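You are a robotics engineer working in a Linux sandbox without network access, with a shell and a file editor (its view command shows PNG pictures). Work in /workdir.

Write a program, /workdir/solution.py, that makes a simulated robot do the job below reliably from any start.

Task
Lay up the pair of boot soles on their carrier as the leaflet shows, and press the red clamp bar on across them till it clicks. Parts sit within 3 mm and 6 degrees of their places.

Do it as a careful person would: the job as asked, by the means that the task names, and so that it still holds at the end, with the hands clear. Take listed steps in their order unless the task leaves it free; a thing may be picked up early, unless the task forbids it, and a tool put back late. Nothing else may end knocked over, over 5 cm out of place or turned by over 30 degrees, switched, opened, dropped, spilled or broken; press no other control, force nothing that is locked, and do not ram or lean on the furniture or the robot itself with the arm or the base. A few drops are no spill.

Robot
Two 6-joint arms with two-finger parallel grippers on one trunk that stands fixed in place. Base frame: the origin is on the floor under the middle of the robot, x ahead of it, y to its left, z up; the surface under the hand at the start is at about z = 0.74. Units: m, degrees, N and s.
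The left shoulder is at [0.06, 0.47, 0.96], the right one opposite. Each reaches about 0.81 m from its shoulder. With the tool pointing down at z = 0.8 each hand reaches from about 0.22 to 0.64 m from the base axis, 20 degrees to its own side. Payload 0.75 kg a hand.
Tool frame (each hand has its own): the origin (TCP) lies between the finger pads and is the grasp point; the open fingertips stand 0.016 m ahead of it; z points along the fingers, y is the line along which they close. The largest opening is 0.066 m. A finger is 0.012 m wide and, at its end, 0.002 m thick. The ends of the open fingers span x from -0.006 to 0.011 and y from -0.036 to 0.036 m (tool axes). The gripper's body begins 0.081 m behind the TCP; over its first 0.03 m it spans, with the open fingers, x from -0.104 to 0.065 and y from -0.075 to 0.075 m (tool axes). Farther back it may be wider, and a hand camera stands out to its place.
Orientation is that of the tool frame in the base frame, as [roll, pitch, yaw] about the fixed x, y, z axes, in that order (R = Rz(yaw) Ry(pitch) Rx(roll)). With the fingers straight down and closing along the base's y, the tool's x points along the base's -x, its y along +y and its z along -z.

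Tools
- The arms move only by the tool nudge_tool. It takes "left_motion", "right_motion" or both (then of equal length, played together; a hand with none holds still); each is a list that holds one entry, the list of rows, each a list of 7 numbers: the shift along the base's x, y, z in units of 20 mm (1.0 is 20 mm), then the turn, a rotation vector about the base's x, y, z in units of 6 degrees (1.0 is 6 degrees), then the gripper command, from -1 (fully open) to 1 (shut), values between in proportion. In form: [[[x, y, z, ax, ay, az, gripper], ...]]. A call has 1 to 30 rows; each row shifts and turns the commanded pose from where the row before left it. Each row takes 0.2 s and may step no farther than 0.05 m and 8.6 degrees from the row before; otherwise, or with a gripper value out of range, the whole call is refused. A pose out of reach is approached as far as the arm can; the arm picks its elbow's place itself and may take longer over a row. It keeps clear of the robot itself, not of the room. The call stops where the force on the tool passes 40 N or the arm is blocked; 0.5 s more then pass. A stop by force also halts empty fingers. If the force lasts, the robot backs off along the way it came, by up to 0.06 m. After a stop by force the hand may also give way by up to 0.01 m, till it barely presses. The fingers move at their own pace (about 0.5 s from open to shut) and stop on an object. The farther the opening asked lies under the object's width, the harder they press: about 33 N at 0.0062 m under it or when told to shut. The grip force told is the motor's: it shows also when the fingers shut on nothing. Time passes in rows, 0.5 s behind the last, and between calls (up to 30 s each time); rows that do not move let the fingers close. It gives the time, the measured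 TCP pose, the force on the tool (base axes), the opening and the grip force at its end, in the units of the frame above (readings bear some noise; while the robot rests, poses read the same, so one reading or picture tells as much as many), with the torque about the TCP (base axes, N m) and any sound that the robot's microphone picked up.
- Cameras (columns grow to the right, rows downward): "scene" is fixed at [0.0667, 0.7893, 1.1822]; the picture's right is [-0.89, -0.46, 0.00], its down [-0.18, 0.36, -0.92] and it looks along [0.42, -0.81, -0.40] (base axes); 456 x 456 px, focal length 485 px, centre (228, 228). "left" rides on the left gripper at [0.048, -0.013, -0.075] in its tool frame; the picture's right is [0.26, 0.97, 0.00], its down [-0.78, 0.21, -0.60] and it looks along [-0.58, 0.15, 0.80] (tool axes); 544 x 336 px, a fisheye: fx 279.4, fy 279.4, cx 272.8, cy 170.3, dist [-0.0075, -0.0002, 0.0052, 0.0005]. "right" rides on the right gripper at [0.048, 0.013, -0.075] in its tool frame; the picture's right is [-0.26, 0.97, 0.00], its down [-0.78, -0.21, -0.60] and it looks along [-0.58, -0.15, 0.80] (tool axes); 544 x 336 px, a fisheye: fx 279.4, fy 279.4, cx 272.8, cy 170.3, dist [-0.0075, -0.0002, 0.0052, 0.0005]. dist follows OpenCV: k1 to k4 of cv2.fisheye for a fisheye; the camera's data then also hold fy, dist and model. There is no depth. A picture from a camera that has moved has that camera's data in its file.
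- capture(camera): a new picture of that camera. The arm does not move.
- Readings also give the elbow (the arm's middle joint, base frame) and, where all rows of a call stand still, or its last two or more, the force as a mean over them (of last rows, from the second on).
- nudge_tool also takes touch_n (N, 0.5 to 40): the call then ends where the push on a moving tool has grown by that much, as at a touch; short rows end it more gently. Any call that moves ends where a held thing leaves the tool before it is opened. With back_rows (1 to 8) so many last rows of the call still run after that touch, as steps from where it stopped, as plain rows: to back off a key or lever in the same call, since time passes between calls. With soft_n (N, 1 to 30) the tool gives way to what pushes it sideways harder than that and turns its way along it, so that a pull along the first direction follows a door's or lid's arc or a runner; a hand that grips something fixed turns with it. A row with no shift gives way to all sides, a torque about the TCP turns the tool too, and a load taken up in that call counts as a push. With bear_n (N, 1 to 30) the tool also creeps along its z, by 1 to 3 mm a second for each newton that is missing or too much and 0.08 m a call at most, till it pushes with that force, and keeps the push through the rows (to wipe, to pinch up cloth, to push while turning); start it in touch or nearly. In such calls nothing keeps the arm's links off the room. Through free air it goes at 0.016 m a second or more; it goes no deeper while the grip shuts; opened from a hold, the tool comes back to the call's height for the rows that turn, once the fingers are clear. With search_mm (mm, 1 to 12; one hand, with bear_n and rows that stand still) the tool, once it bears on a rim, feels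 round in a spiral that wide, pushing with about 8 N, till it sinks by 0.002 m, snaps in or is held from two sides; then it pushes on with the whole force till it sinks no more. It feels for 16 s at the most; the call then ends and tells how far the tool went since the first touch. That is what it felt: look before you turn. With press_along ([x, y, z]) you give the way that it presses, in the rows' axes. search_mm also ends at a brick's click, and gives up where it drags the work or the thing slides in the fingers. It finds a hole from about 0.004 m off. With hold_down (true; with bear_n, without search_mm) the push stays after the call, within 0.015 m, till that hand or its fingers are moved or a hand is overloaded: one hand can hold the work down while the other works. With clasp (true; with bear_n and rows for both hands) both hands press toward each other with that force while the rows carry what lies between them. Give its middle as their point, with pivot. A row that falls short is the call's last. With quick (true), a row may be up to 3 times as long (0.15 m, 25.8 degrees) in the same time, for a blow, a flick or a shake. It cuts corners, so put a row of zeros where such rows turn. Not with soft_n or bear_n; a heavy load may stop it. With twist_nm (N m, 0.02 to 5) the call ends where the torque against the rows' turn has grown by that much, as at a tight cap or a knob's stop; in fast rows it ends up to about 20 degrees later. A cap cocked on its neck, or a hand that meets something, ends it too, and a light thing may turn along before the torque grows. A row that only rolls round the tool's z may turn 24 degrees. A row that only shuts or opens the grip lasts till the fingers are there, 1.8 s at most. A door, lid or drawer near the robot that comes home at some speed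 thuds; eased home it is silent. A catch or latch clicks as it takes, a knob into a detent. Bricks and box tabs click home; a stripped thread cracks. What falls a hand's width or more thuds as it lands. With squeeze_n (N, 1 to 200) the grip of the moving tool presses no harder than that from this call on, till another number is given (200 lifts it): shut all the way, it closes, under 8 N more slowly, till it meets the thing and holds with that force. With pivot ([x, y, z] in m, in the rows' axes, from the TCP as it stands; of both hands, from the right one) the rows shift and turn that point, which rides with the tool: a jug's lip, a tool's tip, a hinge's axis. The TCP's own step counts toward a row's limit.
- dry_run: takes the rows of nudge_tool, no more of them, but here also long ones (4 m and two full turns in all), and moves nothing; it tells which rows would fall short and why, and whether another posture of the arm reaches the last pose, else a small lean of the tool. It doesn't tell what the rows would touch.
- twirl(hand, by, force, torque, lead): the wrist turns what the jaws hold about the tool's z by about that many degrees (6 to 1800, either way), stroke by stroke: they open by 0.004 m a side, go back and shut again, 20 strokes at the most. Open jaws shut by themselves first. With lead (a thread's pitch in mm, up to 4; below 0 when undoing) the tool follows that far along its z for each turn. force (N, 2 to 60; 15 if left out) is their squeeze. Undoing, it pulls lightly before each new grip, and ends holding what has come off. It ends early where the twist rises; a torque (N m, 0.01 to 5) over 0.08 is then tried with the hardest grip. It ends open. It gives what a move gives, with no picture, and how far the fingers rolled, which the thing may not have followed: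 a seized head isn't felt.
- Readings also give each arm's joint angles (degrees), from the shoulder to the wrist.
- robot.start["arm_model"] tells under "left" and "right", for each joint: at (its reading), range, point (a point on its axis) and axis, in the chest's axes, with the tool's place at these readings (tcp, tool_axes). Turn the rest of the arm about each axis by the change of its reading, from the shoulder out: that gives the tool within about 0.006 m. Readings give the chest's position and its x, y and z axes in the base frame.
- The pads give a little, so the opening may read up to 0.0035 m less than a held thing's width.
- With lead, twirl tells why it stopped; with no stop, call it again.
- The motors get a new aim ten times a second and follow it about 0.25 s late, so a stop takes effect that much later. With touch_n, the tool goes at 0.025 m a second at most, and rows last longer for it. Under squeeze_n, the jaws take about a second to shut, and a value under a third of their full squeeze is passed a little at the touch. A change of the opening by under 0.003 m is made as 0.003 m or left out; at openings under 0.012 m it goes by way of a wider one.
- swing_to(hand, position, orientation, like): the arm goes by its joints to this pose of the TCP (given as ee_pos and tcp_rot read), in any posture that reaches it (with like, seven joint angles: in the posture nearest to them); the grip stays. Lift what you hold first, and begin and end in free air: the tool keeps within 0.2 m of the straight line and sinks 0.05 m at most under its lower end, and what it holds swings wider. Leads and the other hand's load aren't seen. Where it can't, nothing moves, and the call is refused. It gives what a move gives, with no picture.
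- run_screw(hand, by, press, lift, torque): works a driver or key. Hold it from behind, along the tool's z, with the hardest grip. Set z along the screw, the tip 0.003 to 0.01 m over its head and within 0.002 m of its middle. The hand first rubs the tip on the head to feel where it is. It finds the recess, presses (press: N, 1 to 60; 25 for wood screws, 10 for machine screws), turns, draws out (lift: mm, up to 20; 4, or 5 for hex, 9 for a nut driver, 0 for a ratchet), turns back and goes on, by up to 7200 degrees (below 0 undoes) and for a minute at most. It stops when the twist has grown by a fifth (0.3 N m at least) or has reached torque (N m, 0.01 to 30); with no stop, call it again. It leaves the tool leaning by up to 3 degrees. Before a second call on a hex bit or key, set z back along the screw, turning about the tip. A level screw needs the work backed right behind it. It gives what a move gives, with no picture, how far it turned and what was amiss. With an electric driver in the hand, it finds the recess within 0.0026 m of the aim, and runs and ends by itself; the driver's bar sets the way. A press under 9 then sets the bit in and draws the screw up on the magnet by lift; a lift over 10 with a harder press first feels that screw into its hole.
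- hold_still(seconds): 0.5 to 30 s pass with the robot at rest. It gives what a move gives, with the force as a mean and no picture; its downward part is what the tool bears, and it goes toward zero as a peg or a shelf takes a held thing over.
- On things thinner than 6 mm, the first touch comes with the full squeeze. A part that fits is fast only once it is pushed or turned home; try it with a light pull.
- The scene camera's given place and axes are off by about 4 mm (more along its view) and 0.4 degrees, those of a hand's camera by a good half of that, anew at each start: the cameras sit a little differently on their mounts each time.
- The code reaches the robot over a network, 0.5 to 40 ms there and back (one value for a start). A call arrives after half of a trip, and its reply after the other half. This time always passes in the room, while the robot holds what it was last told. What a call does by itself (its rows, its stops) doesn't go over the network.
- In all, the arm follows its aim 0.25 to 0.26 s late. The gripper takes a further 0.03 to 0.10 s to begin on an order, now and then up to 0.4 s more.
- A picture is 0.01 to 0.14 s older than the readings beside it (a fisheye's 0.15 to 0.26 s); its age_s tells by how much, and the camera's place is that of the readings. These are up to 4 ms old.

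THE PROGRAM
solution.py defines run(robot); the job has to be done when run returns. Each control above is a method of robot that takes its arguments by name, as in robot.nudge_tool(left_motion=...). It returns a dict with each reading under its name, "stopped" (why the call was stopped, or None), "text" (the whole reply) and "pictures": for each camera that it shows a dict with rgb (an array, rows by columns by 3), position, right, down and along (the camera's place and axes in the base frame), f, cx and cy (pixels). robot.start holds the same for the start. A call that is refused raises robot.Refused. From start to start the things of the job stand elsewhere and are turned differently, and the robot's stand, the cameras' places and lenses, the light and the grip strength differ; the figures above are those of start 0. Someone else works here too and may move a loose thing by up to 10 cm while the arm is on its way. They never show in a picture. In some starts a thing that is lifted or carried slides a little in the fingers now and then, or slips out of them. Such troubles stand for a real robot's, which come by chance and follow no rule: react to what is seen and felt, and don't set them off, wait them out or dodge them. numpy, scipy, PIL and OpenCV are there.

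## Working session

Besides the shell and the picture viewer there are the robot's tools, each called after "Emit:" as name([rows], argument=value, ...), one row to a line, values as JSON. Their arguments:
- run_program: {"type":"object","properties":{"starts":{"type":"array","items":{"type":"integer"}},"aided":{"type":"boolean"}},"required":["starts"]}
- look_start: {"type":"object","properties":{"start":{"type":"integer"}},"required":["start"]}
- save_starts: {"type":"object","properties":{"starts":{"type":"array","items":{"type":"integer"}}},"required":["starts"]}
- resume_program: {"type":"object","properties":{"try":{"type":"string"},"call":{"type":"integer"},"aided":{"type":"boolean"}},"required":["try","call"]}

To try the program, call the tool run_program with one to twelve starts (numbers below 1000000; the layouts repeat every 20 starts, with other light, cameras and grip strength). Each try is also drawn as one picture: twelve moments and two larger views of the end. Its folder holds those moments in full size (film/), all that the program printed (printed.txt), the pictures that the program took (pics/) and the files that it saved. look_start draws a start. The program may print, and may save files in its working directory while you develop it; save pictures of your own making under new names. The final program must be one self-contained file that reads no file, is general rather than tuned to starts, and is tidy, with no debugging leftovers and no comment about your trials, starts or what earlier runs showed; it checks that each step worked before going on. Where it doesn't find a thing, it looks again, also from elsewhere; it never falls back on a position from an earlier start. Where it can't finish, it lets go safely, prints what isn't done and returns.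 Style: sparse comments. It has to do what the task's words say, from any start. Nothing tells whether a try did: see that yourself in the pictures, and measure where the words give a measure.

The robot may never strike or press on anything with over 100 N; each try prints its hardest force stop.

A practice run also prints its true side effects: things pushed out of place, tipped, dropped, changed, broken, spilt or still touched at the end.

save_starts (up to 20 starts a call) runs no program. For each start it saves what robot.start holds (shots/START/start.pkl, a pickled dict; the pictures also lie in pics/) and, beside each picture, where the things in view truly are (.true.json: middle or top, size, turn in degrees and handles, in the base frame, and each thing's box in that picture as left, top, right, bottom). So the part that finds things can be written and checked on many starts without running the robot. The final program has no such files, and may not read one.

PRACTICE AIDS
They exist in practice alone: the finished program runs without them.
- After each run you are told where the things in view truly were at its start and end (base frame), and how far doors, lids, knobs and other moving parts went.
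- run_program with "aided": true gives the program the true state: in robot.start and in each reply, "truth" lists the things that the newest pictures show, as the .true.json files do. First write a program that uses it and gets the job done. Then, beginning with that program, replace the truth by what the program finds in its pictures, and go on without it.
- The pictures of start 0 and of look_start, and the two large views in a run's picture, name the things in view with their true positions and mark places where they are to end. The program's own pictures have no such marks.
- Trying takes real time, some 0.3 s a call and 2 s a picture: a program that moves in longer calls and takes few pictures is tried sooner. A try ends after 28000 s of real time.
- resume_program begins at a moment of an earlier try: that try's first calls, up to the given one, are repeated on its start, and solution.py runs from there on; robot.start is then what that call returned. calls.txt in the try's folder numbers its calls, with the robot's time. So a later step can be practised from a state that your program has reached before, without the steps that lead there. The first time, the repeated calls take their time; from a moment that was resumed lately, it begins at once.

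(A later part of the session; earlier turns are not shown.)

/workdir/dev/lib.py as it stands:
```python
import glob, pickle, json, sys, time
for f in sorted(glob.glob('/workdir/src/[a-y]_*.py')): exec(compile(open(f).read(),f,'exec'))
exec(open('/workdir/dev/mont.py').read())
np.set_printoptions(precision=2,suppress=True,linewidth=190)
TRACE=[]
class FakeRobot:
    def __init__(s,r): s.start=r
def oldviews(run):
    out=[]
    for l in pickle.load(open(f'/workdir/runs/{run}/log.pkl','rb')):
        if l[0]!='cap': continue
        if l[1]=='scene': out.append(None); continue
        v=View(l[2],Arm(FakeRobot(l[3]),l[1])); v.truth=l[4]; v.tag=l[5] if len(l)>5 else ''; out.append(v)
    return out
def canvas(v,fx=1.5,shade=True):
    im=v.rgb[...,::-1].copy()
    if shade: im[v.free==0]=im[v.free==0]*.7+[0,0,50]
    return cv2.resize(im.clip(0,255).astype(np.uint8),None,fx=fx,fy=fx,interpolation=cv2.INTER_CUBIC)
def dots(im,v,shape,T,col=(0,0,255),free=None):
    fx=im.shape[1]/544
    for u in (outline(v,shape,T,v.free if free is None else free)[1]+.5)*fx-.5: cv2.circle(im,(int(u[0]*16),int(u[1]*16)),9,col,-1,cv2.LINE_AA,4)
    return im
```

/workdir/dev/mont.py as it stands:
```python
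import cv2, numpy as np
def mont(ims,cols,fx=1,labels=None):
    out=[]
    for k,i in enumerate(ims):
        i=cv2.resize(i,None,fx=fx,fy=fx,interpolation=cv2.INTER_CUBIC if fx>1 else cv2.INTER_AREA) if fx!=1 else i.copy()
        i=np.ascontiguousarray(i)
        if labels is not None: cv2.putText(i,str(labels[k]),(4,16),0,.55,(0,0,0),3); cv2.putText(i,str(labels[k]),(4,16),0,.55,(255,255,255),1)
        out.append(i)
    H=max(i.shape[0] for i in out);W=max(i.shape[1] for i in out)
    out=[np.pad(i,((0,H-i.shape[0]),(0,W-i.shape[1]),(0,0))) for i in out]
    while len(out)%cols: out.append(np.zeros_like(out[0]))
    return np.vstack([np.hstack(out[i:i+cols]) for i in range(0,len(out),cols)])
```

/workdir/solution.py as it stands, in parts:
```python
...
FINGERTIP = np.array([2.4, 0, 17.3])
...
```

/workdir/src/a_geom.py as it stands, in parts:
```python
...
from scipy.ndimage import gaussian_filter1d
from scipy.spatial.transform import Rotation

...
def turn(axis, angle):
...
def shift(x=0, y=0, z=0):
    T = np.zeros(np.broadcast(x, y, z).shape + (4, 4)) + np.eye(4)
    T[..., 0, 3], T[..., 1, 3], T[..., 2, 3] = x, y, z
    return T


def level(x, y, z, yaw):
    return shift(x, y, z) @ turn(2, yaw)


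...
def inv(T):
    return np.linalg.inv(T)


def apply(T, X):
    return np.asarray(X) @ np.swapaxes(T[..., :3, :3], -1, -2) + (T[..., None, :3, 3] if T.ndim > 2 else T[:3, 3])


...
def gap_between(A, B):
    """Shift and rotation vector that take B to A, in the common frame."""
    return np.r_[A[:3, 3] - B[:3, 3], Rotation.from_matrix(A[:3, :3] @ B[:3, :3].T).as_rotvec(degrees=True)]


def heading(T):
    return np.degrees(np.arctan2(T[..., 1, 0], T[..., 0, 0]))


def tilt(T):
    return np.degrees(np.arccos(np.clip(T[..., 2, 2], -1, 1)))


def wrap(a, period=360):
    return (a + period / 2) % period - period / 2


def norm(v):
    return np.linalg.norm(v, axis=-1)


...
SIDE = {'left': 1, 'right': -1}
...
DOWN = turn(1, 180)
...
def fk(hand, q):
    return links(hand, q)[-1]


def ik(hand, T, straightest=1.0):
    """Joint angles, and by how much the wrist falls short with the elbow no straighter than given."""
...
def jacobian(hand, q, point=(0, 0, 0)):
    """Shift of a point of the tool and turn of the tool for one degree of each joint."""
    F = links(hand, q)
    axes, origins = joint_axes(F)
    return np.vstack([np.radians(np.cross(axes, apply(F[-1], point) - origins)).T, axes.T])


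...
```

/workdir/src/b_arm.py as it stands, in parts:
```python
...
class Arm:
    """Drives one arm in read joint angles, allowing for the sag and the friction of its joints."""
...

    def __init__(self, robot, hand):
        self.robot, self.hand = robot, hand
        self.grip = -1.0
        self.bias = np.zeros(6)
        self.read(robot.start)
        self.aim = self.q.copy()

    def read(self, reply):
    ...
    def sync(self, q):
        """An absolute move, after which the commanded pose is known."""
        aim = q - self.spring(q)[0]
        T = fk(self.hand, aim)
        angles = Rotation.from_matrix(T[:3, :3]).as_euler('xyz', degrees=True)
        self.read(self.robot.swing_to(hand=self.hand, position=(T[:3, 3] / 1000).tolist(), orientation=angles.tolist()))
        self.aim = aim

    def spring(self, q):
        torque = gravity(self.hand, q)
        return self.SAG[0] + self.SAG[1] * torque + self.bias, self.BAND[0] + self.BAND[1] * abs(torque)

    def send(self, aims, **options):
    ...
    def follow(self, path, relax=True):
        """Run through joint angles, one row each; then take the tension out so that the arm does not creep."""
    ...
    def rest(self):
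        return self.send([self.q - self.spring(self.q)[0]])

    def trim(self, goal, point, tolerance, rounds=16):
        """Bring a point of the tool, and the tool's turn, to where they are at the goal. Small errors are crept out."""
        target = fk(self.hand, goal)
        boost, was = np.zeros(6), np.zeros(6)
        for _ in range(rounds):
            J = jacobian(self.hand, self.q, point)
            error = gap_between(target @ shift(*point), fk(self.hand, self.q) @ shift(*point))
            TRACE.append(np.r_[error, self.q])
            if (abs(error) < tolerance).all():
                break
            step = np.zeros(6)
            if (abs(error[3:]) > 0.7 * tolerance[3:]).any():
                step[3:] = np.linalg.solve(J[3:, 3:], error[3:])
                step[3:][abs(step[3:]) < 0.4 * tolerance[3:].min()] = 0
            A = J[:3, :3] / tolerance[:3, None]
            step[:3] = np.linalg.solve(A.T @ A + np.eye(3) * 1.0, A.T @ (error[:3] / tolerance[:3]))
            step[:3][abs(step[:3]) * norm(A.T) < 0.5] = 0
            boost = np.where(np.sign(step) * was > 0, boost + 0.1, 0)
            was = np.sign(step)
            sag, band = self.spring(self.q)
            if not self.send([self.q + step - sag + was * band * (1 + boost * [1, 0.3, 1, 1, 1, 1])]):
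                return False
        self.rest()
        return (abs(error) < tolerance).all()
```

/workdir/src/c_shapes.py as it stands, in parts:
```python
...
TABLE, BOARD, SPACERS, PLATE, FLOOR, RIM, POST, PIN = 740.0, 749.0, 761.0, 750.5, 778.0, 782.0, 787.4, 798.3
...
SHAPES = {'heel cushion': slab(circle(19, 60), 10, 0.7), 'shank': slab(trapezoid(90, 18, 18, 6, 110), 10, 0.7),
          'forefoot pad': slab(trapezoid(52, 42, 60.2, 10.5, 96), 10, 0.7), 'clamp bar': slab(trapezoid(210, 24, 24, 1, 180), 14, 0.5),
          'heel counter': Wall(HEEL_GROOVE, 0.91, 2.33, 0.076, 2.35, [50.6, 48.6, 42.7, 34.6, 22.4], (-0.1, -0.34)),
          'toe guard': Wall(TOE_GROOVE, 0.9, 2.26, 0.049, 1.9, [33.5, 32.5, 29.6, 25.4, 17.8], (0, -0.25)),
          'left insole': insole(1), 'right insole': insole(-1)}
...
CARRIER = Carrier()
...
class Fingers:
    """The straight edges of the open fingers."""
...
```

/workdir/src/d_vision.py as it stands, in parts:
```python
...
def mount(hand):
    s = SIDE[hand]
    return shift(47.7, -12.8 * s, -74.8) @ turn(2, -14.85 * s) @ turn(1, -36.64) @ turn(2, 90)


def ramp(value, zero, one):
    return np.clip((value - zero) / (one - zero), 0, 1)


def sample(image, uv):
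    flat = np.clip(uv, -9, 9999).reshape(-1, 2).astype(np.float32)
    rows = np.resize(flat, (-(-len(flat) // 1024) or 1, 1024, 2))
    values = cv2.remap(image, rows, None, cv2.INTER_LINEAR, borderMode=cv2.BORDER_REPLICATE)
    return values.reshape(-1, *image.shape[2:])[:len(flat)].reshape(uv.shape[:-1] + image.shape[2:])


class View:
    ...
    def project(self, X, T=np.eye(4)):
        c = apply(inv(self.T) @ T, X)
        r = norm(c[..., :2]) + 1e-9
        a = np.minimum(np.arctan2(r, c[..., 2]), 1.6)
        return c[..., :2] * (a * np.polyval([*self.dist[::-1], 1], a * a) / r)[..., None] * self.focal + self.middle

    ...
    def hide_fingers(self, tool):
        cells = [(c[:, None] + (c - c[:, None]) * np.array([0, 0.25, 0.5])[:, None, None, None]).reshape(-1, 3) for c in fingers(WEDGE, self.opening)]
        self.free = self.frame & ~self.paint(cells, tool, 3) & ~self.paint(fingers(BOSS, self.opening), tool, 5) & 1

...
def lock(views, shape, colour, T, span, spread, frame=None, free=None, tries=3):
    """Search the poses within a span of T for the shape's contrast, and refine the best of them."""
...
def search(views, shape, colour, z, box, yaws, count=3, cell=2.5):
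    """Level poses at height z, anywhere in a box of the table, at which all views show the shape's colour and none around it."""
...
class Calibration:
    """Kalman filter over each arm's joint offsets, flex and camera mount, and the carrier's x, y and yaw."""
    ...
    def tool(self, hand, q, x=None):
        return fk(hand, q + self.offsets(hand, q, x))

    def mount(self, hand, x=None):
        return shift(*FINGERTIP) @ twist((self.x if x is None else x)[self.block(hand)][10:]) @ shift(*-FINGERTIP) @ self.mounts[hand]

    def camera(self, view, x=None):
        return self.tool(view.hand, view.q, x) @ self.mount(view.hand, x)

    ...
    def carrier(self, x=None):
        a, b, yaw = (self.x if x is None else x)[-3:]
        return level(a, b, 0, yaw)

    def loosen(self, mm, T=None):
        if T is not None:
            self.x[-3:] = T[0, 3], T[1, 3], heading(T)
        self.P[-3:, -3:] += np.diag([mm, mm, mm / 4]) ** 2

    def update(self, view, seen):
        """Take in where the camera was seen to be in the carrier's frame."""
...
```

View /workdir/v/a.png

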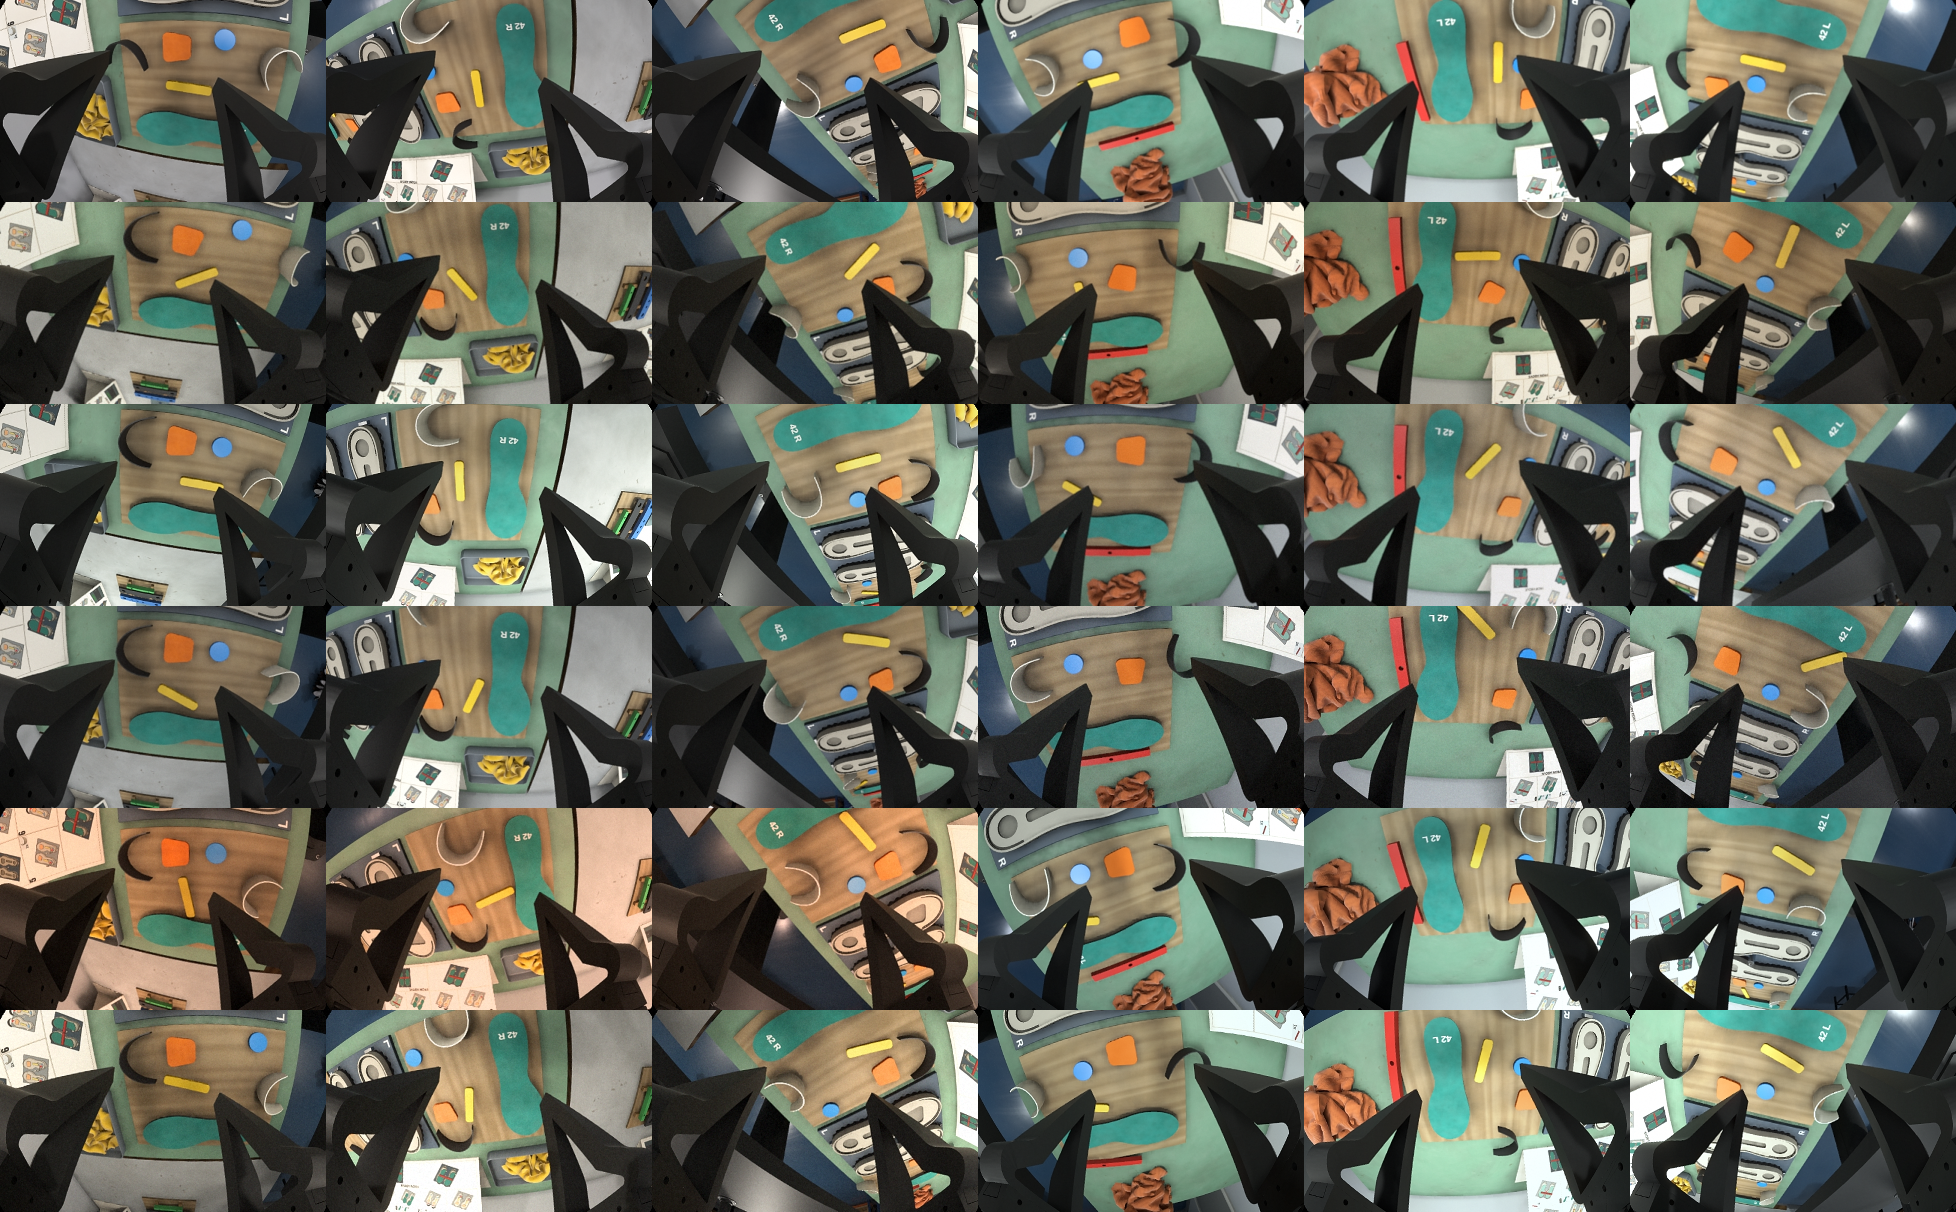

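```bash
cd /workdir && cat >> dev/lib.py <<'E'
KIND={'nylon shank':'shank'}
def survey(s):
    """replay calibration on the survey data; returns views, cal, truth poses in my frame"""
    V=oldviews(f'012_start{s}'); cal=Calibration(); first=True; seen={}
    for i,v in enumerate(V):
        h=v.hand; k=i%7
        if k==0:
            v.T=mount(h); f=lock([v],Fingers(v.opening),'dark',np.eye(4),[4,4,4,0,0,0],[3,3,3,.01,.01,.01],free=[v.frame]); cal.mounts[h]=inv(f.T)@mount(h)
        v.T=cal.camera(v); v.hide_fingers(cal.tool(h,v.q))
        if k==0:
            c=search([v],CARRIER,'light',0,(300,750,-250,250),np.arange(-12,13,3),2)
            f=lock([v],CARRIER,'light',c[0][1],[4,4,0,6,6,0],[20,20,20,5,5,5],tries=6)
            if first: cal.loosen(40,f.T); first=False
        else: f=lock([v],CARRIER,'light',cal.carrier(),[10,10,0,0,0,2],[10,10,5,3,3,3])
        if f.share>.6: cal.update(v,inv(f.T)@v.T)
        if k==1:
            uv=v.project(CARRIER.inside,f.T); ok=sample(v.free,uv)>0; w=np.percentile(sample(v.rgb,uv[ok]),70,axis=0); seen[h]=w
    for v in V: v.T=cal.camera(v); v.sole=seen[v.hand]; v.likeness={}
    tr={}
    for v in V:
        for t in v.truth: tr[(t['name'],tuple(t['centre']))]=t
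    c=[t for t in tr.values() if t['name']=='sole carrier'][0]; C=shift(c['centre'][0]*1000,c['centre'][1]*1000,0)
    out={}
    for t in tr.values():
        n=KIND.get(t['name'],t['name'])
        if n not in SHAPES: continue
        p=np.array(t['centre'])*1000; side=1 if p[1]>C[1,3] else -1
        yaw=t['yaw']+90+(180 if n=='heel counter' else 0)+(-90 if n=='clamp bar' else 0)
        out[n,side]=(cal.carrier()@inv(C)@level(*p,yaw)@shift(*-SHAPES[n].centre),t['tilt'])
    return V,cal,out
E
cat > dev/t.py <<'E'
exec(open('/workdir/dev/lib.py').read())
R={}
for s in (21,22,25,32,37,39):
    V,cal,tr=survey(s); print(s,V[0].sole,V[7].sole)
    for (n,side),(T,tl) in tr.items():
        if tl: continue
        for v in (V[4:7] if side>0 else V[11:14]):
            uv=v.project(SHAPES[n].inside,T); ok=sample(v.free,uv)>0
            if ok.sum()<10: continue
            c=np.median(sample(v.rgb,uv[ok]),0)/v.sole*v.sole.mean(); R.setdefault(n[-6:],[]).append(c)
    for side in (1,-1):
        for v in (V[4:7] if side>0 else V[11:14]):
            for n,(x0,x1,y0,y1,z) in dict(board=(-100,100,170,320,749),table=(185,205,150,300,740),plate=(-100,100,127,132,750)).items():
                X=np.c_[np.random.uniform(x0,x1,100),side*np.random.uniform(y0,y1,100),np.full(100,z)]
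                uv=v.project(X,cal.carrier()); ok=sample(v.free,uv)>0
                if ok.sum()>20: R.setdefault(n,[]).append(np.median(sample(v.rgb,uv[ok]),0)/v.sole*v.sole.mean())
for n,c in R.items():
    L=np.log(np.array(c)+6); f=np.c_[L[:,0]-L[:,1],L[:,2]-L[:,1],np.exp(L.mean(1))]
    print(n,len(c),*np.percentile(f,[0,10,50,90,100],axis=0).T)
E
python3 dev/t.py
```

```text
21 [183.01 173.59 159.45] [217.72 214.71 199.36]
22 [184.11 174.58 154.32] [207.69 192.39 167.39]
25 [236.51 232.71 217.52] [216.28 213.51 204.39]
32 [195.61 189.17 174.19] [206.47 201.23 190.49]
37 [253.06 202.4  162.07] [223.01 229.37 217.89]
39 [238.51 226.4  202.57] [248.82 253.11 237.47]
ounter 27 [-0.02 -0.01  0.01  0.06  0.06] [-0.1  -0.09 -0.04 -0.02 -0.01] [ 95.11 105.93 121.97 148.53 156.68]
ushion 32 [-0.92 -0.81 -0.53 -0.38 -0.26] [0.26 0.31 0.41 0.44 0.49] [131.23 141.63 159.06 187.74 205.57]
shank 35 [-0.01  0.02  0.11  0.14  0.16] [-1.18 -1.   -0.82 -0.65 -0.54] [118.86 131.43 161.   191.09 202.06]
ot pad 36 [0.29 0.3  0.5  0.59 0.6 ] [-0.83 -0.8  -0.66 -0.44 -0.39] [100.07 108.87 133.85 169.93 187.28]
insole 36 [-0.82 -0.8  -0.77 -0.75 -0.69] [-0.04 -0.03 -0.01 -0.    0.  ] [ 87.89  95.61 107.13 129.69 146.1 ]
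mp bar 10 [0.83 0.88 0.96 1.02 1.02] [-0.03 -0.03 -0.02 -0.01  0.01] [ 95.96  97.16 110.62 121.21 125.44]
board 36 [0.08 0.1  0.12 0.14 0.18] [-0.26 -0.24 -0.21 -0.19 -0.17] [105.31 116.04 134.32 156.46 175.68]
table 36 [-0.26 -0.24 -0.22 -0.14  0.06] [-0.12 -0.11 -0.09 -0.05  0.05] [ 51.77  74.46 134.79 170.42 185.63]
plate 36 [-0.16 -0.13 -0.12 -0.09 -0.06] [0.13 0.14 0.16 0.18 0.19] [ 81.08  83.35  99.73 114.11 132.01]
 guard 18 [0.03 0.03 0.06 0.13 0.15] [-0.11 -0.08 -0.04 -0.01  0.02] [33.93 35.26 42.44 49.26 52.87]
```

```bash
cd /workdir && cat > src/e_colour.py <<'E'


def likeness(rgb, name):
    r, g, b = np.moveaxis(np.log(rgb + 6), -1, 0)
    light, red, blue = np.exp((r + g + b) / 3), r - g, b - g
    return {'light': lambda: ramp(np.log(light), 3.4, 5.3),
            'dark': lambda: ramp(np.log(light), 5, 3),
            'blue': lambda: ramp(blue - red, 0.25, 0.6) * ramp(blue, 0.08, 0.22) * ramp(light, 60, 95),
            'yellow': lambda: ramp(blue, -0.28, -0.55) * ramp(red, 0.32, 0.2),
            'orange': lambda: ramp(red, 0.16, 0.32) * ramp(blue, -0.15, -0.35),
            'teal': lambda: ramp(red, -0.3, -0.6) * ramp(blue, 0.25, 0.12),
            'red': lambda: ramp(red, 0.3, 0.7) * ramp(blue, -0.3, -0.15),
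            'white': lambda: ramp(np.hypot(red - 0.01, blue + 0.03), 0.17, 0.07) * ramp(light, 50, 75),
            'black': lambda: ramp(light, 85, 50)}[name]()


COLOURS = {'heel cushion': 'blue', 'shank': 'yellow', 'forefoot pad': 'orange', 'heel counter': 'white', 'toe guard': 'black',
           'left insole': 'teal', 'right insole': 'teal', 'clamp bar': 'red'}
E
sed -i 's/for v in V: v.T=cal.camera(v); v.sole=seen\[v.hand\]; v.likeness={}/for v in V: v.T=cal.camera(v); v.sole=seen[v.hand]; v.white=v.sole\/v.sole.mean(); v.likeness={}/' dev/lib.py
cat > dev/t.py <<'E'
exec(open('/workdir/dev/lib.py').read())
ims=[]
for s in (21,22,25,32,37,39):
    V,cal,tr=survey(s); C=cal.carrier()
    for side in (1,-1):
        vs=V[4:7] if side>0 else V[11:14]; im=[canvas(v,1) for v in vs]
        for (n,sd),(Tt,tl) in tr.items():
            if sd!=side: continue
            S=SHAPES[n]; t=time.time(); z=SPACERS if 'insole' in n else BOARD
            y0,y1=sorted([C[1,3]+side*140,C[1,3]+side*560])
            c=search(vs,S,COLOURS[n],z,(C[0,3]-260,C[0,3]+260,y0,y1),[0] if 'cushion' in n else np.arange(0,360,10),2); t1=time.time()-t
            wall=isinstance(S,Wall)
            f=lock(vs,S,COLOURS[n],c[0][1],[4,4,0,8*wall,8*wall,4],[10,10,4,15,15,15] if wall else [10,10,2,1,1,10])
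            e=apply(f.T,S.centre)-apply(Tt,S.centre)
            print(s,side,n[-7:],'%.2f %.2f'%(c[0][0],c[1][0]),'sh %.2f'%f.share,e,'yaw %.1f'%wrap(heading(f.T)-heading(Tt),180 if n in('shank','clamp bar') else 360),'tilt %.1f/%d'%(tilt(f.T),tl),'%.1f %.1f'%(t1,time.time()-t-t1))
            for v,i in zip(vs,im): dots(i,v,S,f.T)
        ims+=im[:2]
cv2.imwrite('v/a.png',mont(ims,4))
E
python3 dev/t.py
```

```text
21 1 counter 0.67 0.42 sh 0.87 [0.66 0.26 2.09] yaw 0.4 tilt 0.4/0 0.6 0.4
21 1 e guard 0.59 0.42 sh 0.96 [0.38 0.18 0.29] yaw 0.4 tilt 7.6/9 0.4 0.3
21 1 cushion 0.98 0.21 sh 0.86 [-0.25 -0.3  -0.11] yaw -65.3 tilt 0.9/0 0.0 0.0
21 1 shank 0.97 0.97 sh 0.82 [ 0.09 -0.02  0.28] yaw 0.2 tilt 0.6/0 0.1 0.0
21 1 oot pad 0.99 0.97 sh 0.91 [ 0.45 -0.17  0.42] yaw -0.1 tilt 1.2/0 0.1 0.0
21 1  insole 0.98 0.61 sh 0.97 [0.54 0.4  2.8 ] yaw 0.1 tilt 1.8/0 0.1 0.0
21 -1  insole 0.83 0.57 sh 0.94 [ 0.06 -0.3   0.71] yaw -0.1 tilt 2.1/0 0.1 0.0
21 -1 counter 0.74 0.50 sh 0.83 [-0.49 -0.67  0.13] yaw -0.5 tilt 0.3/0 0.5 0.3
21 -1 e guard 0.34 0.30 sh 0.91 [-0.74  0.13 -2.1 ] yaw -1.0 tilt 16.4/16 0.4 0.3
21 -1 cushion 0.90 0.36 sh 0.84 [-0.32  0.25 -1.05] yaw -175.3 tilt 0.6/0 0.0 0.0
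21 -1 shank 0.99 0.99 sh 0.87 [-0.42  0.04 -1.08] yaw 0.0 tilt 0.9/0 0.1 0.0
21 -1 oot pad 0.98 0.91 sh 0.88 [-0.39 -0.12 -1.02] yaw -0.3 tilt 0.5/0 0.1 0.0
21 -1 amp bar 0.78 0.78 sh 0.97 [-0.62 -0.28 -2.  ] yaw 0.2 tilt 0.9/0 0.1 0.0
22 1 counter 0.59 0.36 sh 0.82 [-1.91 -0.23  1.1 ] yaw -0.1 tilt 11.6/12 0.5 0.3
22 1 e guard 0.52 0.38 sh 0.89 [-1.25  0.7  -0.56] yaw 0.3 tilt 2.5/0 0.4 0.3
22 1 cushion 0.99 0.18 sh 0.87 [-0.87 -0.45  0.3 ] yaw 32.5 tilt 0.6/0 0.0 0.0
22 1 shank 0.99 0.99 sh 0.93 [-1.2  -0.2  -0.24] yaw 0.2 tilt 0.0/0 0.1 0.0
22 1 oot pad 1.00 0.93 sh 0.88 [-1.26 -0.35 -0.11] yaw -0.2 tilt 0.6/0 0.1 0.0
22 1  insole 0.90 0.57 sh 0.94 [-1.12  0.15  1.99] yaw 0.1 tilt 2.0/0 0.1 0.0
22 -1  insole 0.92 0.58 sh 0.95 [ 0.54 -1.31  1.81] yaw -0.1 tilt 0.9/0 0.1 0.0
22 -1 counter 0.70 0.42 sh 0.80 [ 0.61  0.38 -0.01] yaw -0.4 tilt 0.4/0 0.5 0.2
22 -1 e guard 0.65 0.46 sh 0.91 [ 0.85 -0.82 -1.69] yaw 0.6 tilt 4.7/7 0.4 0.3
22 -1 cushion 0.95 0.18 sh 0.85 [ 0.74  0.23 -1.73] yaw -0.5 tilt 0.5/0 0.0 0.0
22 -1 shank 0.98 0.98 sh 0.90 [ 0.39 -0.63  0.14] yaw -0.7 tilt 2.0/0 0.1 0.0
22 -1 oot pad 0.97 0.93 sh 0.91 [ 1.12 -0.43 -1.7 ] yaw -0.3 tilt 0.4/0 0.1 0.0
22 -1 amp bar 0.87 0.87 sh 0.92 [ 1.13 -2.5  -2.68] yaw -0.1 tilt 0.3/0 0.1 0.0
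25 1 counter 0.70 0.47 sh 0.85 [-0.84 -0.66  0.55] yaw -0.4 tilt 0.6/0 0.5 0.3
25 1 e guard 0.47 0.35 sh 0.89 [-0.65 -0.57 -0.94] yaw -0.2 tilt 0.5/0 0.4 0.3
25 1 cushion 0.98 0.20 sh 0.89 [-0.73 -0.64 -0.61] yaw -0.6 tilt 0.5/0 0.0 0.0
25 1 shank 0.96 0.96 sh 0.93 [-1.46 -0.27  0.03] yaw -0.1 tilt 0.9/0 0.1 0.0
25 1 oot pad 0.98 0.94 sh 0.92 [-0.99 -0.5  -0.66] yaw 0.5 tilt 1.1/0 0.1 0.0
25 1  insole 0.92 0.60 sh 0.96 [-0.74  0.02  1.77] yaw 0.1 tilt 2.0/0 0.1 0.0
25 -1  insole 0.91 0.58 sh 0.82 [-1.74  0.62  3.23] yaw -0.5 tilt 0.8/0 0.1 0.0
25 -1 counter 0.59 0.43 sh 0.73 [-1.07  1.23  1.26] yaw -1.0 tilt 9.7/10 0.5 0.3
25 -1 e guard 0.44 0.32 sh 0.77 [-1.24 -0.33  2.67] yaw -1.7 tilt 16.1/18 0.4 0.4
25 -1 cushion 0.98 0.18 sh 0.70 [-0.62 -0.05  2.42] yaw 159.4 tilt 0.4/0 0.0 0.0
25 -1 shank 0.98 0.98 sh 0.68 [-1.15 -0.02  1.76] yaw -0.6 tilt 1.0/0 0.1 0.1
25 -1 oot pad 0.98 0.90 sh 0.77 [-1.21 -0.12  1.68] yaw 0.2 tilt 0.4/0 0.1 0.1
25 -1 amp bar 0.94 0.94 sh 0.92 [-2.54  2.53  3.83] yaw 0.1 tilt 0.5/0 0.1 0.0
32 1 counter 0.54 0.35 sh 0.84 [-0.31 -0.52  2.62] yaw 4.1 tilt 18.7/20 0.5 0.3
32 1 e guard 0.54 0.42 sh 0.85 [-0.74 -1.15  0.73] yaw -0.1 tilt 1.1/0 0.4 0.3
32 1 cushion 0.98 0.21 sh 0.83 [-0.7  -1.24  0.91] yaw -1.1 tilt 0.5/0 0.0 0.0
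32 1 shank 0.98 0.98 sh 0.78 [-1.14 -1.07  1.53] yaw -0.3 tilt 0.1/0 0.1 0.1
32 1 oot pad 0.99 0.95 sh 0.86 [-0.75 -1.21  1.19] yaw -0.2 tilt 1.7/0 0.1 0.0
32 1  insole 0.91 0.56 sh 0.88 [-0.73 -1.29  2.47] yaw 0.1 tilt 1.1/0 0.1 0.0
32 -1  insole 0.90 0.62 sh 0.94 [-0.   -0.15  2.24] yaw -0.2 tilt 1.6/0 0.1 0.0
32 -1 counter 0.66 0.41 sh 0.85 [-0.56  0.28  0.37] yaw -0.0 tilt 0.4/0 0.5 0.3
32 -1 e guard 0.63 0.47 sh 0.92 [-0.    0.44 -0.76] yaw 0.6 tilt 5.7/7 0.4 0.3
32 -1 cushion 0.96 0.25 sh 0.89 [-0.26  0.58 -0.73] yaw -1.1 tilt 0.5/0 0.0 0.0
32 -1 shank 0.90 0.90 sh 0.94 [-1.01  0.32 -1.16] yaw -0.0 tilt 0.9/0 0.1 0.0
32 -1 oot pad 0.97 0.93 sh 0.94 [-0.21  0.4  -0.68] yaw -0.4 tilt 0.6/0 0.1 0.0
32 -1 amp bar 0.89 0.89 sh 0.93 [-1.05  0.35  0.16] yaw 0.0 tilt 0.3/0 0.1 0.0
37 1 counter 0.62 0.43 sh 0.84 [-0.32  1.26  4.41] yaw -0.0 tilt 0.7/0 0.5 0.3
37 1 e guard 0.46 0.35 sh 0.89 [-1.67  1.23  1.86] yaw 0.2 tilt 2.5/0 0.4 0.3
37 1 cushion 0.95 0.20 sh 0.83 [-0.5   1.05  1.69] yaw -0.1 tilt 0.7/0 0.0 0.0
37 1 shank 0.95 0.95 sh 0.87 [-1.44  0.27  4.67] yaw -0.0 tilt 1.3/0 0.1 0.0
37 1 oot pad 0.82 0.77 sh 0.87 [-0.82  1.11  2.14] yaw 0.2 tilt 0.3/0 0.1 0.0
37 1  insole 0.96 0.61 sh 0.96 [0.48 1.28 3.73] yaw 0.1 tilt 2.1/0 0.1 0.0
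37 -1  insole 0.96 0.58 sh 0.95 [ 0.26 -0.49  2.73] yaw -0.6 tilt 2.0/0 0.1 0.0
37 -1 counter 0.72 0.49 sh 0.88 [-0.37 -1.    1.63] yaw 0.3 tilt 0.6/0 0.5 0.3
37 -1 e guard 0.44 0.33 sh 0.90 [-1.4  -0.18  0.18] yaw -0.5 tilt 0.6/0 0.4 0.3
37 -1 cushion 0.82 0.16 sh 0.82 [-0.34  0.21  0.09] yaw -0.1 tilt 0.9/0 0.0 0.0
37 -1 shank 0.99 0.99 sh 0.90 [-0.11 -0.63  0.07] yaw 0.3 tilt 1.4/0 0.1 0.0
37 -1 oot pad 0.99 0.97 sh 0.91 [-0.96 -0.25  0.31] yaw -0.4 tilt 0.6/0 0.1 0.0
37 -1 amp bar 0.92 0.92 sh 0.94 [ 0.24 -0.14  0.28] yaw -0.5 tilt 0.3/0 0.1 0.0
39 1 counter 0.63 0.41 sh 0.87 [-0.25  0.65  1.56] yaw 0.5 tilt 0.3/0 0.5 0.3
39 1 e guard 0.44 0.33 sh 0.88 [-0.19  1.24 -0.33] yaw 0.6 tilt 0.4/0 0.4 0.4
39 1 cushion 0.96 0.19 sh 0.89 [-0.44  0.36  0.18] yaw 128.2 tilt 0.9/0 0.0 0.0
39 1 shank 0.90 0.90 sh 0.88 [-0.42  0.33  0.39] yaw 0.3 tilt 0.4/0 0.1 0.0
39 1 oot pad 0.92 0.86 sh 0.90 [-0.47  0.3   0.18] yaw 0.1 tilt 0.8/0 0.1 0.0
39 1  insole 0.95 0.61 sh 0.93 [-0.42  0.71  2.26] yaw 0.2 tilt 2.1/0 0.1 0.0
39 -1  insole 0.93 0.56 sh 0.95 [-0.02  0.17  1.89] yaw -0.1 tilt 2.3/0 0.1 0.0
39 -1 counter 0.63 0.38 sh 0.86 [-0.25  0.28  0.85] yaw 0.3 tilt 0.6/0 0.5 0.2
39 -1 e guard 0.38 0.26 sh 0.94 [-1.1   0.16  0.45] yaw -0.5 tilt 5.8/7 0.4 0.3
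39 -1 cushion 0.97 0.27 sh 0.89 [-0.28  0.9   0.13] yaw 79.3 tilt 0.3/0 0.0 0.0
39 -1 shank 0.93 0.93 sh 0.90 [-0.36  0.86  0.07] yaw -0.1 tilt 1.5/0 0.1 0.0
39 -1 oot pad 0.90 0.85 sh 0.91 [-0.55  0.64  0.11] yaw -0.1 tilt 0.5/0 0.1 0.0
39 -1 amp bar 0.69 0.69 sh 0.89 [-1.07 -1.06 -3.06] yaw 0.3 tilt 1.9/14 0.1 0.0
```

```bash
cd /workdir && python3 - <<'E'
s=open('src/b_arm.py').read()
i=s.index('    def trim(')
s=s[:i]+'''    def creep(self, error, point, tolerance, rows=3):
        """Lean on the joints just under their friction, so that a point of the tool creeps to cancel an error."""
        sag, band = self.spring(self.q)
        most = band * self.LEAN
        A = jacobian(self.hand, self.q, point) * most * (0.2 * rows + 1.5) / self.CREEP_TIME / tolerance[:, None]
        share = lsq_linear(np.vstack([A, 0.3 * np.eye(6)]), np.r_[error / tolerance, np.zeros(6)], (-1, 1)).x
        return self.send([self.q - sag + most * share] * rows)
'''
s=s.replace("\n\n    def __init__(self, robot, hand):","\n    LEAN, CREEP_TIME = np.array([0.85, 0.7, 0.8, 1.6, 1.6, 1.3]), 22\n\n    def __init__(self, robot, hand):")
open('src/b_arm.py','w').write(s)
s=open('src/a_geom.py').read()
s=s.replace("from scipy.spatial.transform","from scipy.optimize import lsq_linear\nfrom scipy.spatial.transform")
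open('src/a_geom.py','w').write(s)
E
cat > dev/e9.py <<'E'

import pickle
def run(robot):
    np.set_printoptions(precision=2,suppress=True,linewidth=200)
    rng=np.random.default_rng(1); log=[]
    for h,s in SIDE.items():
        a=Arm(robot,h); a.sync(ik(h,shift(360,420*s,1000)@DOWN)[0])
        if h=='left': Arm(robot,'right').sync(ik('right',shift(360,-420,1000)@DOWN)[0])
        for x,lean,spin in ((390,10,170),(480,20,30),(560,30,-160),(450,15,90)):
            az=np.degrees(np.arctan2(70*s-470*s,x-60))
            T=shift(x,70*s,850)@turn(2,az)@turn(1,-lean)@turn(2,spin)@DOWN@shift(*-FINGERTIP)
            err=lambda T: gap_between(T@shift(*FINGERTIP),fk(h,a.q)@shift(*FINGERTIP))
            q=ik(h,shift(z=50)@T)[0]; a.follow(np.linspace(a.q,q,int(abs(q-a.q).max()/7.5)+5)[1:])
            a.follow([ik(h,shift(z=z)@T)[0] for z in (38,26,16,12)]); e0=err(shift(z=12)@T)
            T=shift(*rng.uniform(-1.5,1.5,2),0)@T@shift(*FINGERTIP)@turn(2,rng.uniform(-1.5,1.5))@shift(*-FINGERTIP)
            a.follow(np.linspace(a.q,ik(h,shift(z=2.5)@T)[0],4)[1:]); e1=err(shift(z=2.5)@T); t0=a.reply['clock']
            tol=np.array([.15,.15,.8,.8,.8,.2])
            for k in range(20):
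                e=err(shift(z=1.5)@T)
                if norm(e[:2])<.25: break
                a.creep(e,FINGERTIP,tol); log.append((h,'trim',a.reply['clock'],a.q.copy(),a.aim.copy(),err(T)))
            t1=a.reply['clock']; worst=0
            for k in range(25):
                e=err(shift(z=-3)@T); worst=max(worst,norm(e[:2]))
                if e[2]>-1: break
                e[2]=max(e[2],-1.2)
                a.creep(e,FINGERTIP,tol); log.append((h,'down',a.reply['clock'],a.q.copy(),a.aim.copy(),err(T)))
            a.rest()
            print(h[0],e0[:3],e1,'%.0f %.0f %.2f'%(t1-t0,a.reply['clock']-t1,worst),e[2:])
        q=ik(h,shift(360,420*s,1000)@DOWN)[0]; a.follow(np.linspace(a.q,q,20)[1:])
    pickle.dump(log,open('log.pkl','wb'))
E
cat src/[a-e]_*.py dev/e9.py > solution.py
```

```text
(no output)
```

Emit:
run_program(starts=[0,1,3], aided=true)

```text
start 0: the program ran to its end; ended at 358 s after 263 calls; force stops 0; side effects: none; picture: runs/013_start0/film.png
truly, at the start (base frame, m): sole carrier middle [0.488, 0.0, 0.769], turned -90.0 degrees; heel counter middle [0.35, 0.213, 0.775], turned 71.0 degrees; toe guard middle [0.613, 0.208, 0.766], turned -90.0 degrees; heel cushion middle [0.442, 0.195, 0.754], turned -113.0 degrees; nylon shank middle [0.478, 0.278, 0.754], turned -90.0 degrees; forefoot pad middle [0.533, 0.2, 0.754], turned -90.0 degrees; left insole middle [0.48, -0.39, 0.763], turned -87.0 degrees; heel counter middle [0.334, -0.235, 0.775], turned -85.0 degrees; toe guard middle [0.617, -0.225, 0.766], turned -69.0 degrees; heel cushion middle [0.438, -0.243, 0.754], turned 78.0 degrees; nylon shank middle [0.392, -0.327, 0.754], turned -104.0 degrees; forefoot pad middle [0.515, -0.208, 0.754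], turned -87.0 degrees; right insole middle [0.487, 0.379, 0.763], turned -90.0 degrees; clamp bar middle [0.485, -0.462, 0.756], turned -177.0 degrees; sole parts board middle [0.477, -0.32, 0.75], turned -87.0 degrees; sole parts board middle [0.488, 0.29, 0.75], turned -90.0 degrees
truly, at the end (base frame, m): sole carrier middle [0.488, 0.0, 0.769], turned -90.0 degrees; heel counter middle [0.35, 0.213, 0.775], turned 71.0 degrees; toe guard middle [0.613, 0.208, 0.766], turned -90.0 degrees; heel cushion middle [0.442, 0.195, 0.754], turned -113.0 degrees; nylon shank middle [0.478, 0.278, 0.754], turned -90.0 degrees; forefoot pad middle [0.533, 0.2, 0.754], turned -90.0 degrees; left insole middle [0.48, -0.39, 0.763], turned -87.0 degrees; heel counter middle [0.334, -0.235, 0.775], turned -85.0 degrees; toe guard middle [0.617, -0.225, 0.766], turned -69.0 degrees; heel cushion middle [0.438, -0.243, 0.754], turned 78.0 degrees; nylon shank middle [0.392, -0.327, 0.754], turned -104.0 degrees; forefoot pad middle [0.515, -0.208, 0.754], turned -87.0 degrees; right insole middle [0.487, 0.379, 0.763], turned -90.0 degrees; clamp bar middle [0.485, -0.462, 0.756], turned -177.0 degrees; sole parts board middle [0.477, -0.32, 0.75], turned -87.0 degrees; sole parts board middle [0.488, 0.29, 0.75], turned -90.0 degrees
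l [-0.39  0.33 -0.46] [ 0.59  1.33 -0.41  0.26  0.06 -0.08] 3 28 0.91 [-1.2  -0.43  0.45  0.28]
l [-0.14  0.47 -1.13] [ 0.48 -0.16 -0.42  0.05 -0.   -0.04] 3 29 1.57 [-1.2  -0.77  1.16  0.01]
l [ 0.12  0.32 -0.95] [ 0.28 -0.    0.65 -0.1   0.11  0.03] 1 17 1.68 [-0.88  0.13  0.22 -0.15]
l [-1.75  0.96  0.11] [-0.87  0.65  0.03 -0.02 -0.01  0.04] 13 29 1.78 [-1.2  -1.08 -0.01 -0.02]
r [-0.1   0.51  1.16] [ 0.19 -0.52  0.65  0.   -0.07  0.1 ] 20 6 1.04 [-0.08 -0.02  0.31  0.14]
r [-0.04 -0.52  1.06] [ 0.33 -0.52  1.78  0.02 -0.12 -0.07] 9 29 1.61 [-1.2  -1.51 -1.52 -0.13]
r [0.86 0.78 1.61] [-0.17  0.47  1.19  0.28 -0.02 -0.14] 17 16 1.69 [-0.84 -0.14 -0.32 -0.01]
r [-0.1   0.73 -0.18] [-0.89  0.81  0.44  0.25 -0.12 -0.09] 2 29 0.84 [-1.2  -0.36 -1.07 -0.19]

start 1: the program ran to its end; ended at 348 s after 247 calls; force stops 0; side effects: none; picture: runs/013_start1/film.png
truly, at the start (base frame, m): sole carrier middle [0.538, -0.05, 0.769], turned -90.0 degrees; heel counter middle [0.396, 0.161, 0.775], turned 35.0 degrees; toe guard middle [0.69, 0.163, 0.765], turned 176.0 degrees; heel cushion middle [0.498, 0.131, 0.754], turned -25.0 degrees; nylon shank middle [0.56, 0.228, 0.754], turned -94.0 degrees; forefoot pad middle [0.583, 0.15, 0.754], turned -90.0 degrees; left insole middle [0.537, -0.429, 0.763], turned -90.0 degrees; heel counter middle [0.43, -0.272, 0.775], turned 78.0 degrees; toe guard middle [0.714, -0.285, 0.764], turned -98.0 degrees; heel cushion middle [0.532, -0.279, 0.754], turned 85.0 degrees; nylon shank middle [0.528, -0.328, 0.754], turned -90.0 degrees; forefoot pad middle [0.619, -0.246, 0.754], turned -176.0 degrees; right insole middle [0.537, 0.329, 0.763], turned -90.0 degrees; clamp bar middle [0.573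, -0.514, 0.756], turned -178.0 degrees; sole parts board middle [0.538, -0.36, 0.75], turned -90.0 degrees; sole parts board middle [0.538, 0.24, 0.75], turned -90.0 degrees
truly, at the end (base frame, m): sole carrier middle [0.538, -0.05, 0.769], turned -90.0 degrees; heel counter middle [0.396, 0.161, 0.775], turned 35.0 degrees; toe guard middle [0.69, 0.163, 0.765], turned 176.0 degrees; heel cushion middle [0.498, 0.131, 0.754], turned -25.0 degrees; nylon shank middle [0.56, 0.228, 0.754], turned -94.0 degrees; forefoot pad middle [0.583, 0.15, 0.754], turned -90.0 degrees; left insole middle [0.537, -0.429, 0.763], turned -90.0 degrees; heel counter middle [0.43, -0.272, 0.775], turned 78.0 degrees; toe guard middle [0.714, -0.285, 0.764], turned -98.0 degrees; heel cushion middle [0.532, -0.279, 0.754], turned 85.0 degrees; nylon shank middle [0.528, -0.328, 0.754], turned -90.0 degrees; forefoot pad middle [0.619, -0.246, 0.754], turned -176.0 degrees; right insole middle [0.537, 0.329, 0.763], turned -90.0 degrees; clamp bar middle [0.573, -0.514, 0.756], turned -178.0 degrees; sole parts board middle [0.538, -0.36, 0.75], turned -90.0 degrees; sole parts board middle [0.538, 0.24, 0.75], turned -90.0 degrees
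l [-1.03 -0.16 -1.01] [-0.42  0.2  -0.7   0.29  0.21  0.18] 14 18 1.28 [-0.92  0.23  0.84 -0.02]
l [-0.91 -0.38 -1.17] [ 0.71 -0.31  1.07 -0.04 -0.27 -0.04] 7 18 1.31 [-0.75  0.16  0.05 -0.14]
l [ 0.18 -0.39 -0.82] [ 1.31 -1.32  2.14 -0.32 -0.22  0.34] 18 3 1.70 [2.17 0.71 0.8  0.02]
l [ 0.29 -0.32  0.27] [-0.04 -1.25  0.    0.03  0.38  0.1 ] 23 4 1.49 [-0.34  1.22  1.52 -0.03]
r [-0.31  0.28  1.43] [ 0.53 -0.93  0.92 -0.04 -0.12 -0.09] 1 22 1.45 [-0.94  0.13  0.05 -0.02]
r [ 0.07 -0.96  0.17] [-0.41  0.95  2.57  0.08 -0.14  0.14] 14 30 1.91 [-1.2  -0.93 -2.25 -0.31]
r [-0.42 -0.64  0.68] [ 0.09 -0.87  1.17 -0.02 -0.18  0.12] 23 16 2.12 [-0.91  3.    2.83  1.2 ]
r [ 0.1  -0.22  2.06] [-0.27 -0.65  0.83  0.19 -0.22  0.  ] 1 29 1.32 [-1.2   1.21 -1.24  0.12]

start 3: the program ran to its end; ended at 332 s after 233 calls; force stops 0; side effects: none; picture: runs/013_start3/film.png
truly, at the start (base frame, m): sole carrier middle [0.488, 0.1, 0.769], turned -90.0 degrees; heel counter middle [0.342, 0.3, 0.775], turned -149.0 degrees; toe guard middle [0.632, 0.324, 0.766], turned -73.0 degrees; heel cushion middle [0.449, 0.28, 0.754], turned 79.0 degrees; nylon shank middle [0.494, 0.377, 0.754], turned 117.0 degrees; forefoot pad middle [0.533, 0.3, 0.754], turned -90.0 degrees; left insole middle [0.487, -0.279, 0.763], turned -90.0 degrees; heel counter middle [0.377, -0.15, 0.775], turned -178.0 degrees; toe guard middle [0.613, -0.108, 0.766], turned -90.0 degrees; heel cushion middle [0.43, -0.077, 0.754], turned -42.0 degrees; nylon shank middle [0.652, -0.22, 0.754], turned 172.0 degrees; forefoot pad middle [0.533, -0.1, 0.754], turned -90.0 degrees; right insole middle [0.487, 0.479, 0.763], turned -90.0 degrees; clamp bar middle [0.5, -0.363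, 0.756], turned -1.0 degrees; sole parts board middle [0.488, -0.21, 0.75], turned -90.0 degrees; sole parts board middle [0.488, 0.39, 0.75], turned -90.0 degrees
truly, at the end (base frame, m): sole carrier middle [0.488, 0.1, 0.769], turned -90.0 degrees; heel counter middle [0.342, 0.3, 0.775], turned -149.0 degrees; toe guard middle [0.632, 0.324, 0.766], turned -73.0 degrees; heel cushion middle [0.449, 0.28, 0.754], turned 79.0 degrees; nylon shank middle [0.494, 0.377, 0.754], turned 117.0 degrees; forefoot pad middle [0.533, 0.3, 0.754], turned -90.0 degrees; left insole middle [0.487, -0.279, 0.763], turned -90.0 degrees; heel counter middle [0.377, -0.15, 0.775], turned -178.0 degrees; toe guard middle [0.613, -0.108, 0.766], turned -90.0 degrees; heel cushion middle [0.43, -0.077, 0.754], turned -42.0 degrees; nylon shank middle [0.652, -0.22, 0.754], turned 172.0 degrees; forefoot pad middle [0.533, -0.1, 0.754], turned -90.0 degrees; right insole middle [0.487, 0.479, 0.763], turned -90.0 degrees; clamp bar middle [0.5, -0.363, 0.756], turned -1.0 degrees; sole parts board middle [0.488, 0.39, 0.75], turned -90.0 degrees; orange t-shirt middle [0.506, -0.598, 0.784], its own corners (two of the hem, then the upper outer ends) [[0.6, -0.589, 0.744], [0.496, -0.617, 0.742], [0.587, -0.469, 0.752], [0.575, -0.657, 0.741]], the middle of its top edge [0.396, -0.565, 0.744], 12% lying open
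l [ 0.54 -0.29  1.65] [ 0.09 -0.04 -0.08  0.15  0.02 -0.14] 0 29 1.99 [-1.2   0.21 -0.1  -0.01]
l [-0.17 -0.31  1.06] [ 1.59 -0.57  0.88 -0.26 -0.13  0.13] 23 5 1.35 [-0.22  0.54  1.44  0.  ]
l [2.21 0.08 0.86] [ 0.48  0.87 -0.48  0.15  0.12  0.17] 23 1 0.64 [-0.2   0.78  0.68  0.38]
l [ 1.12 -1.37 -0.1 ] [ 1.48 -1.13  0.25 -0.25 -0.06 -0.01] 23 1 0.12 [ 0.85 -0.18  2.16  0.18]
r [ 0.04 -0.92  2.24] [-1.25  0.98  0.23  0.14  0.17  0.12] 23 29 1.92 [-1.2  -0.45  0.13 -0.15]
r [ 1.07  0.82 -0.5 ] [-1.34 -1.39 -0.36 -0.21  0.19  0.01] 5 6 1.16 [ 1.12 -0.12  0.17  0.02]
r [-1.56  0.42 -0.16] [ 0.49  1.05 -0.01  0.09 -0.05  0.08] 5 22 2.02 [-0.76 -0.66  0.39 -0.08]
r [-0.09 -1.43  0.4 ] [ 0.69 -0.34  0.65  0.07 -0.21 -0.08] 1 29 1.16 [-1.2   0.43 -0.11 -0.04]
```

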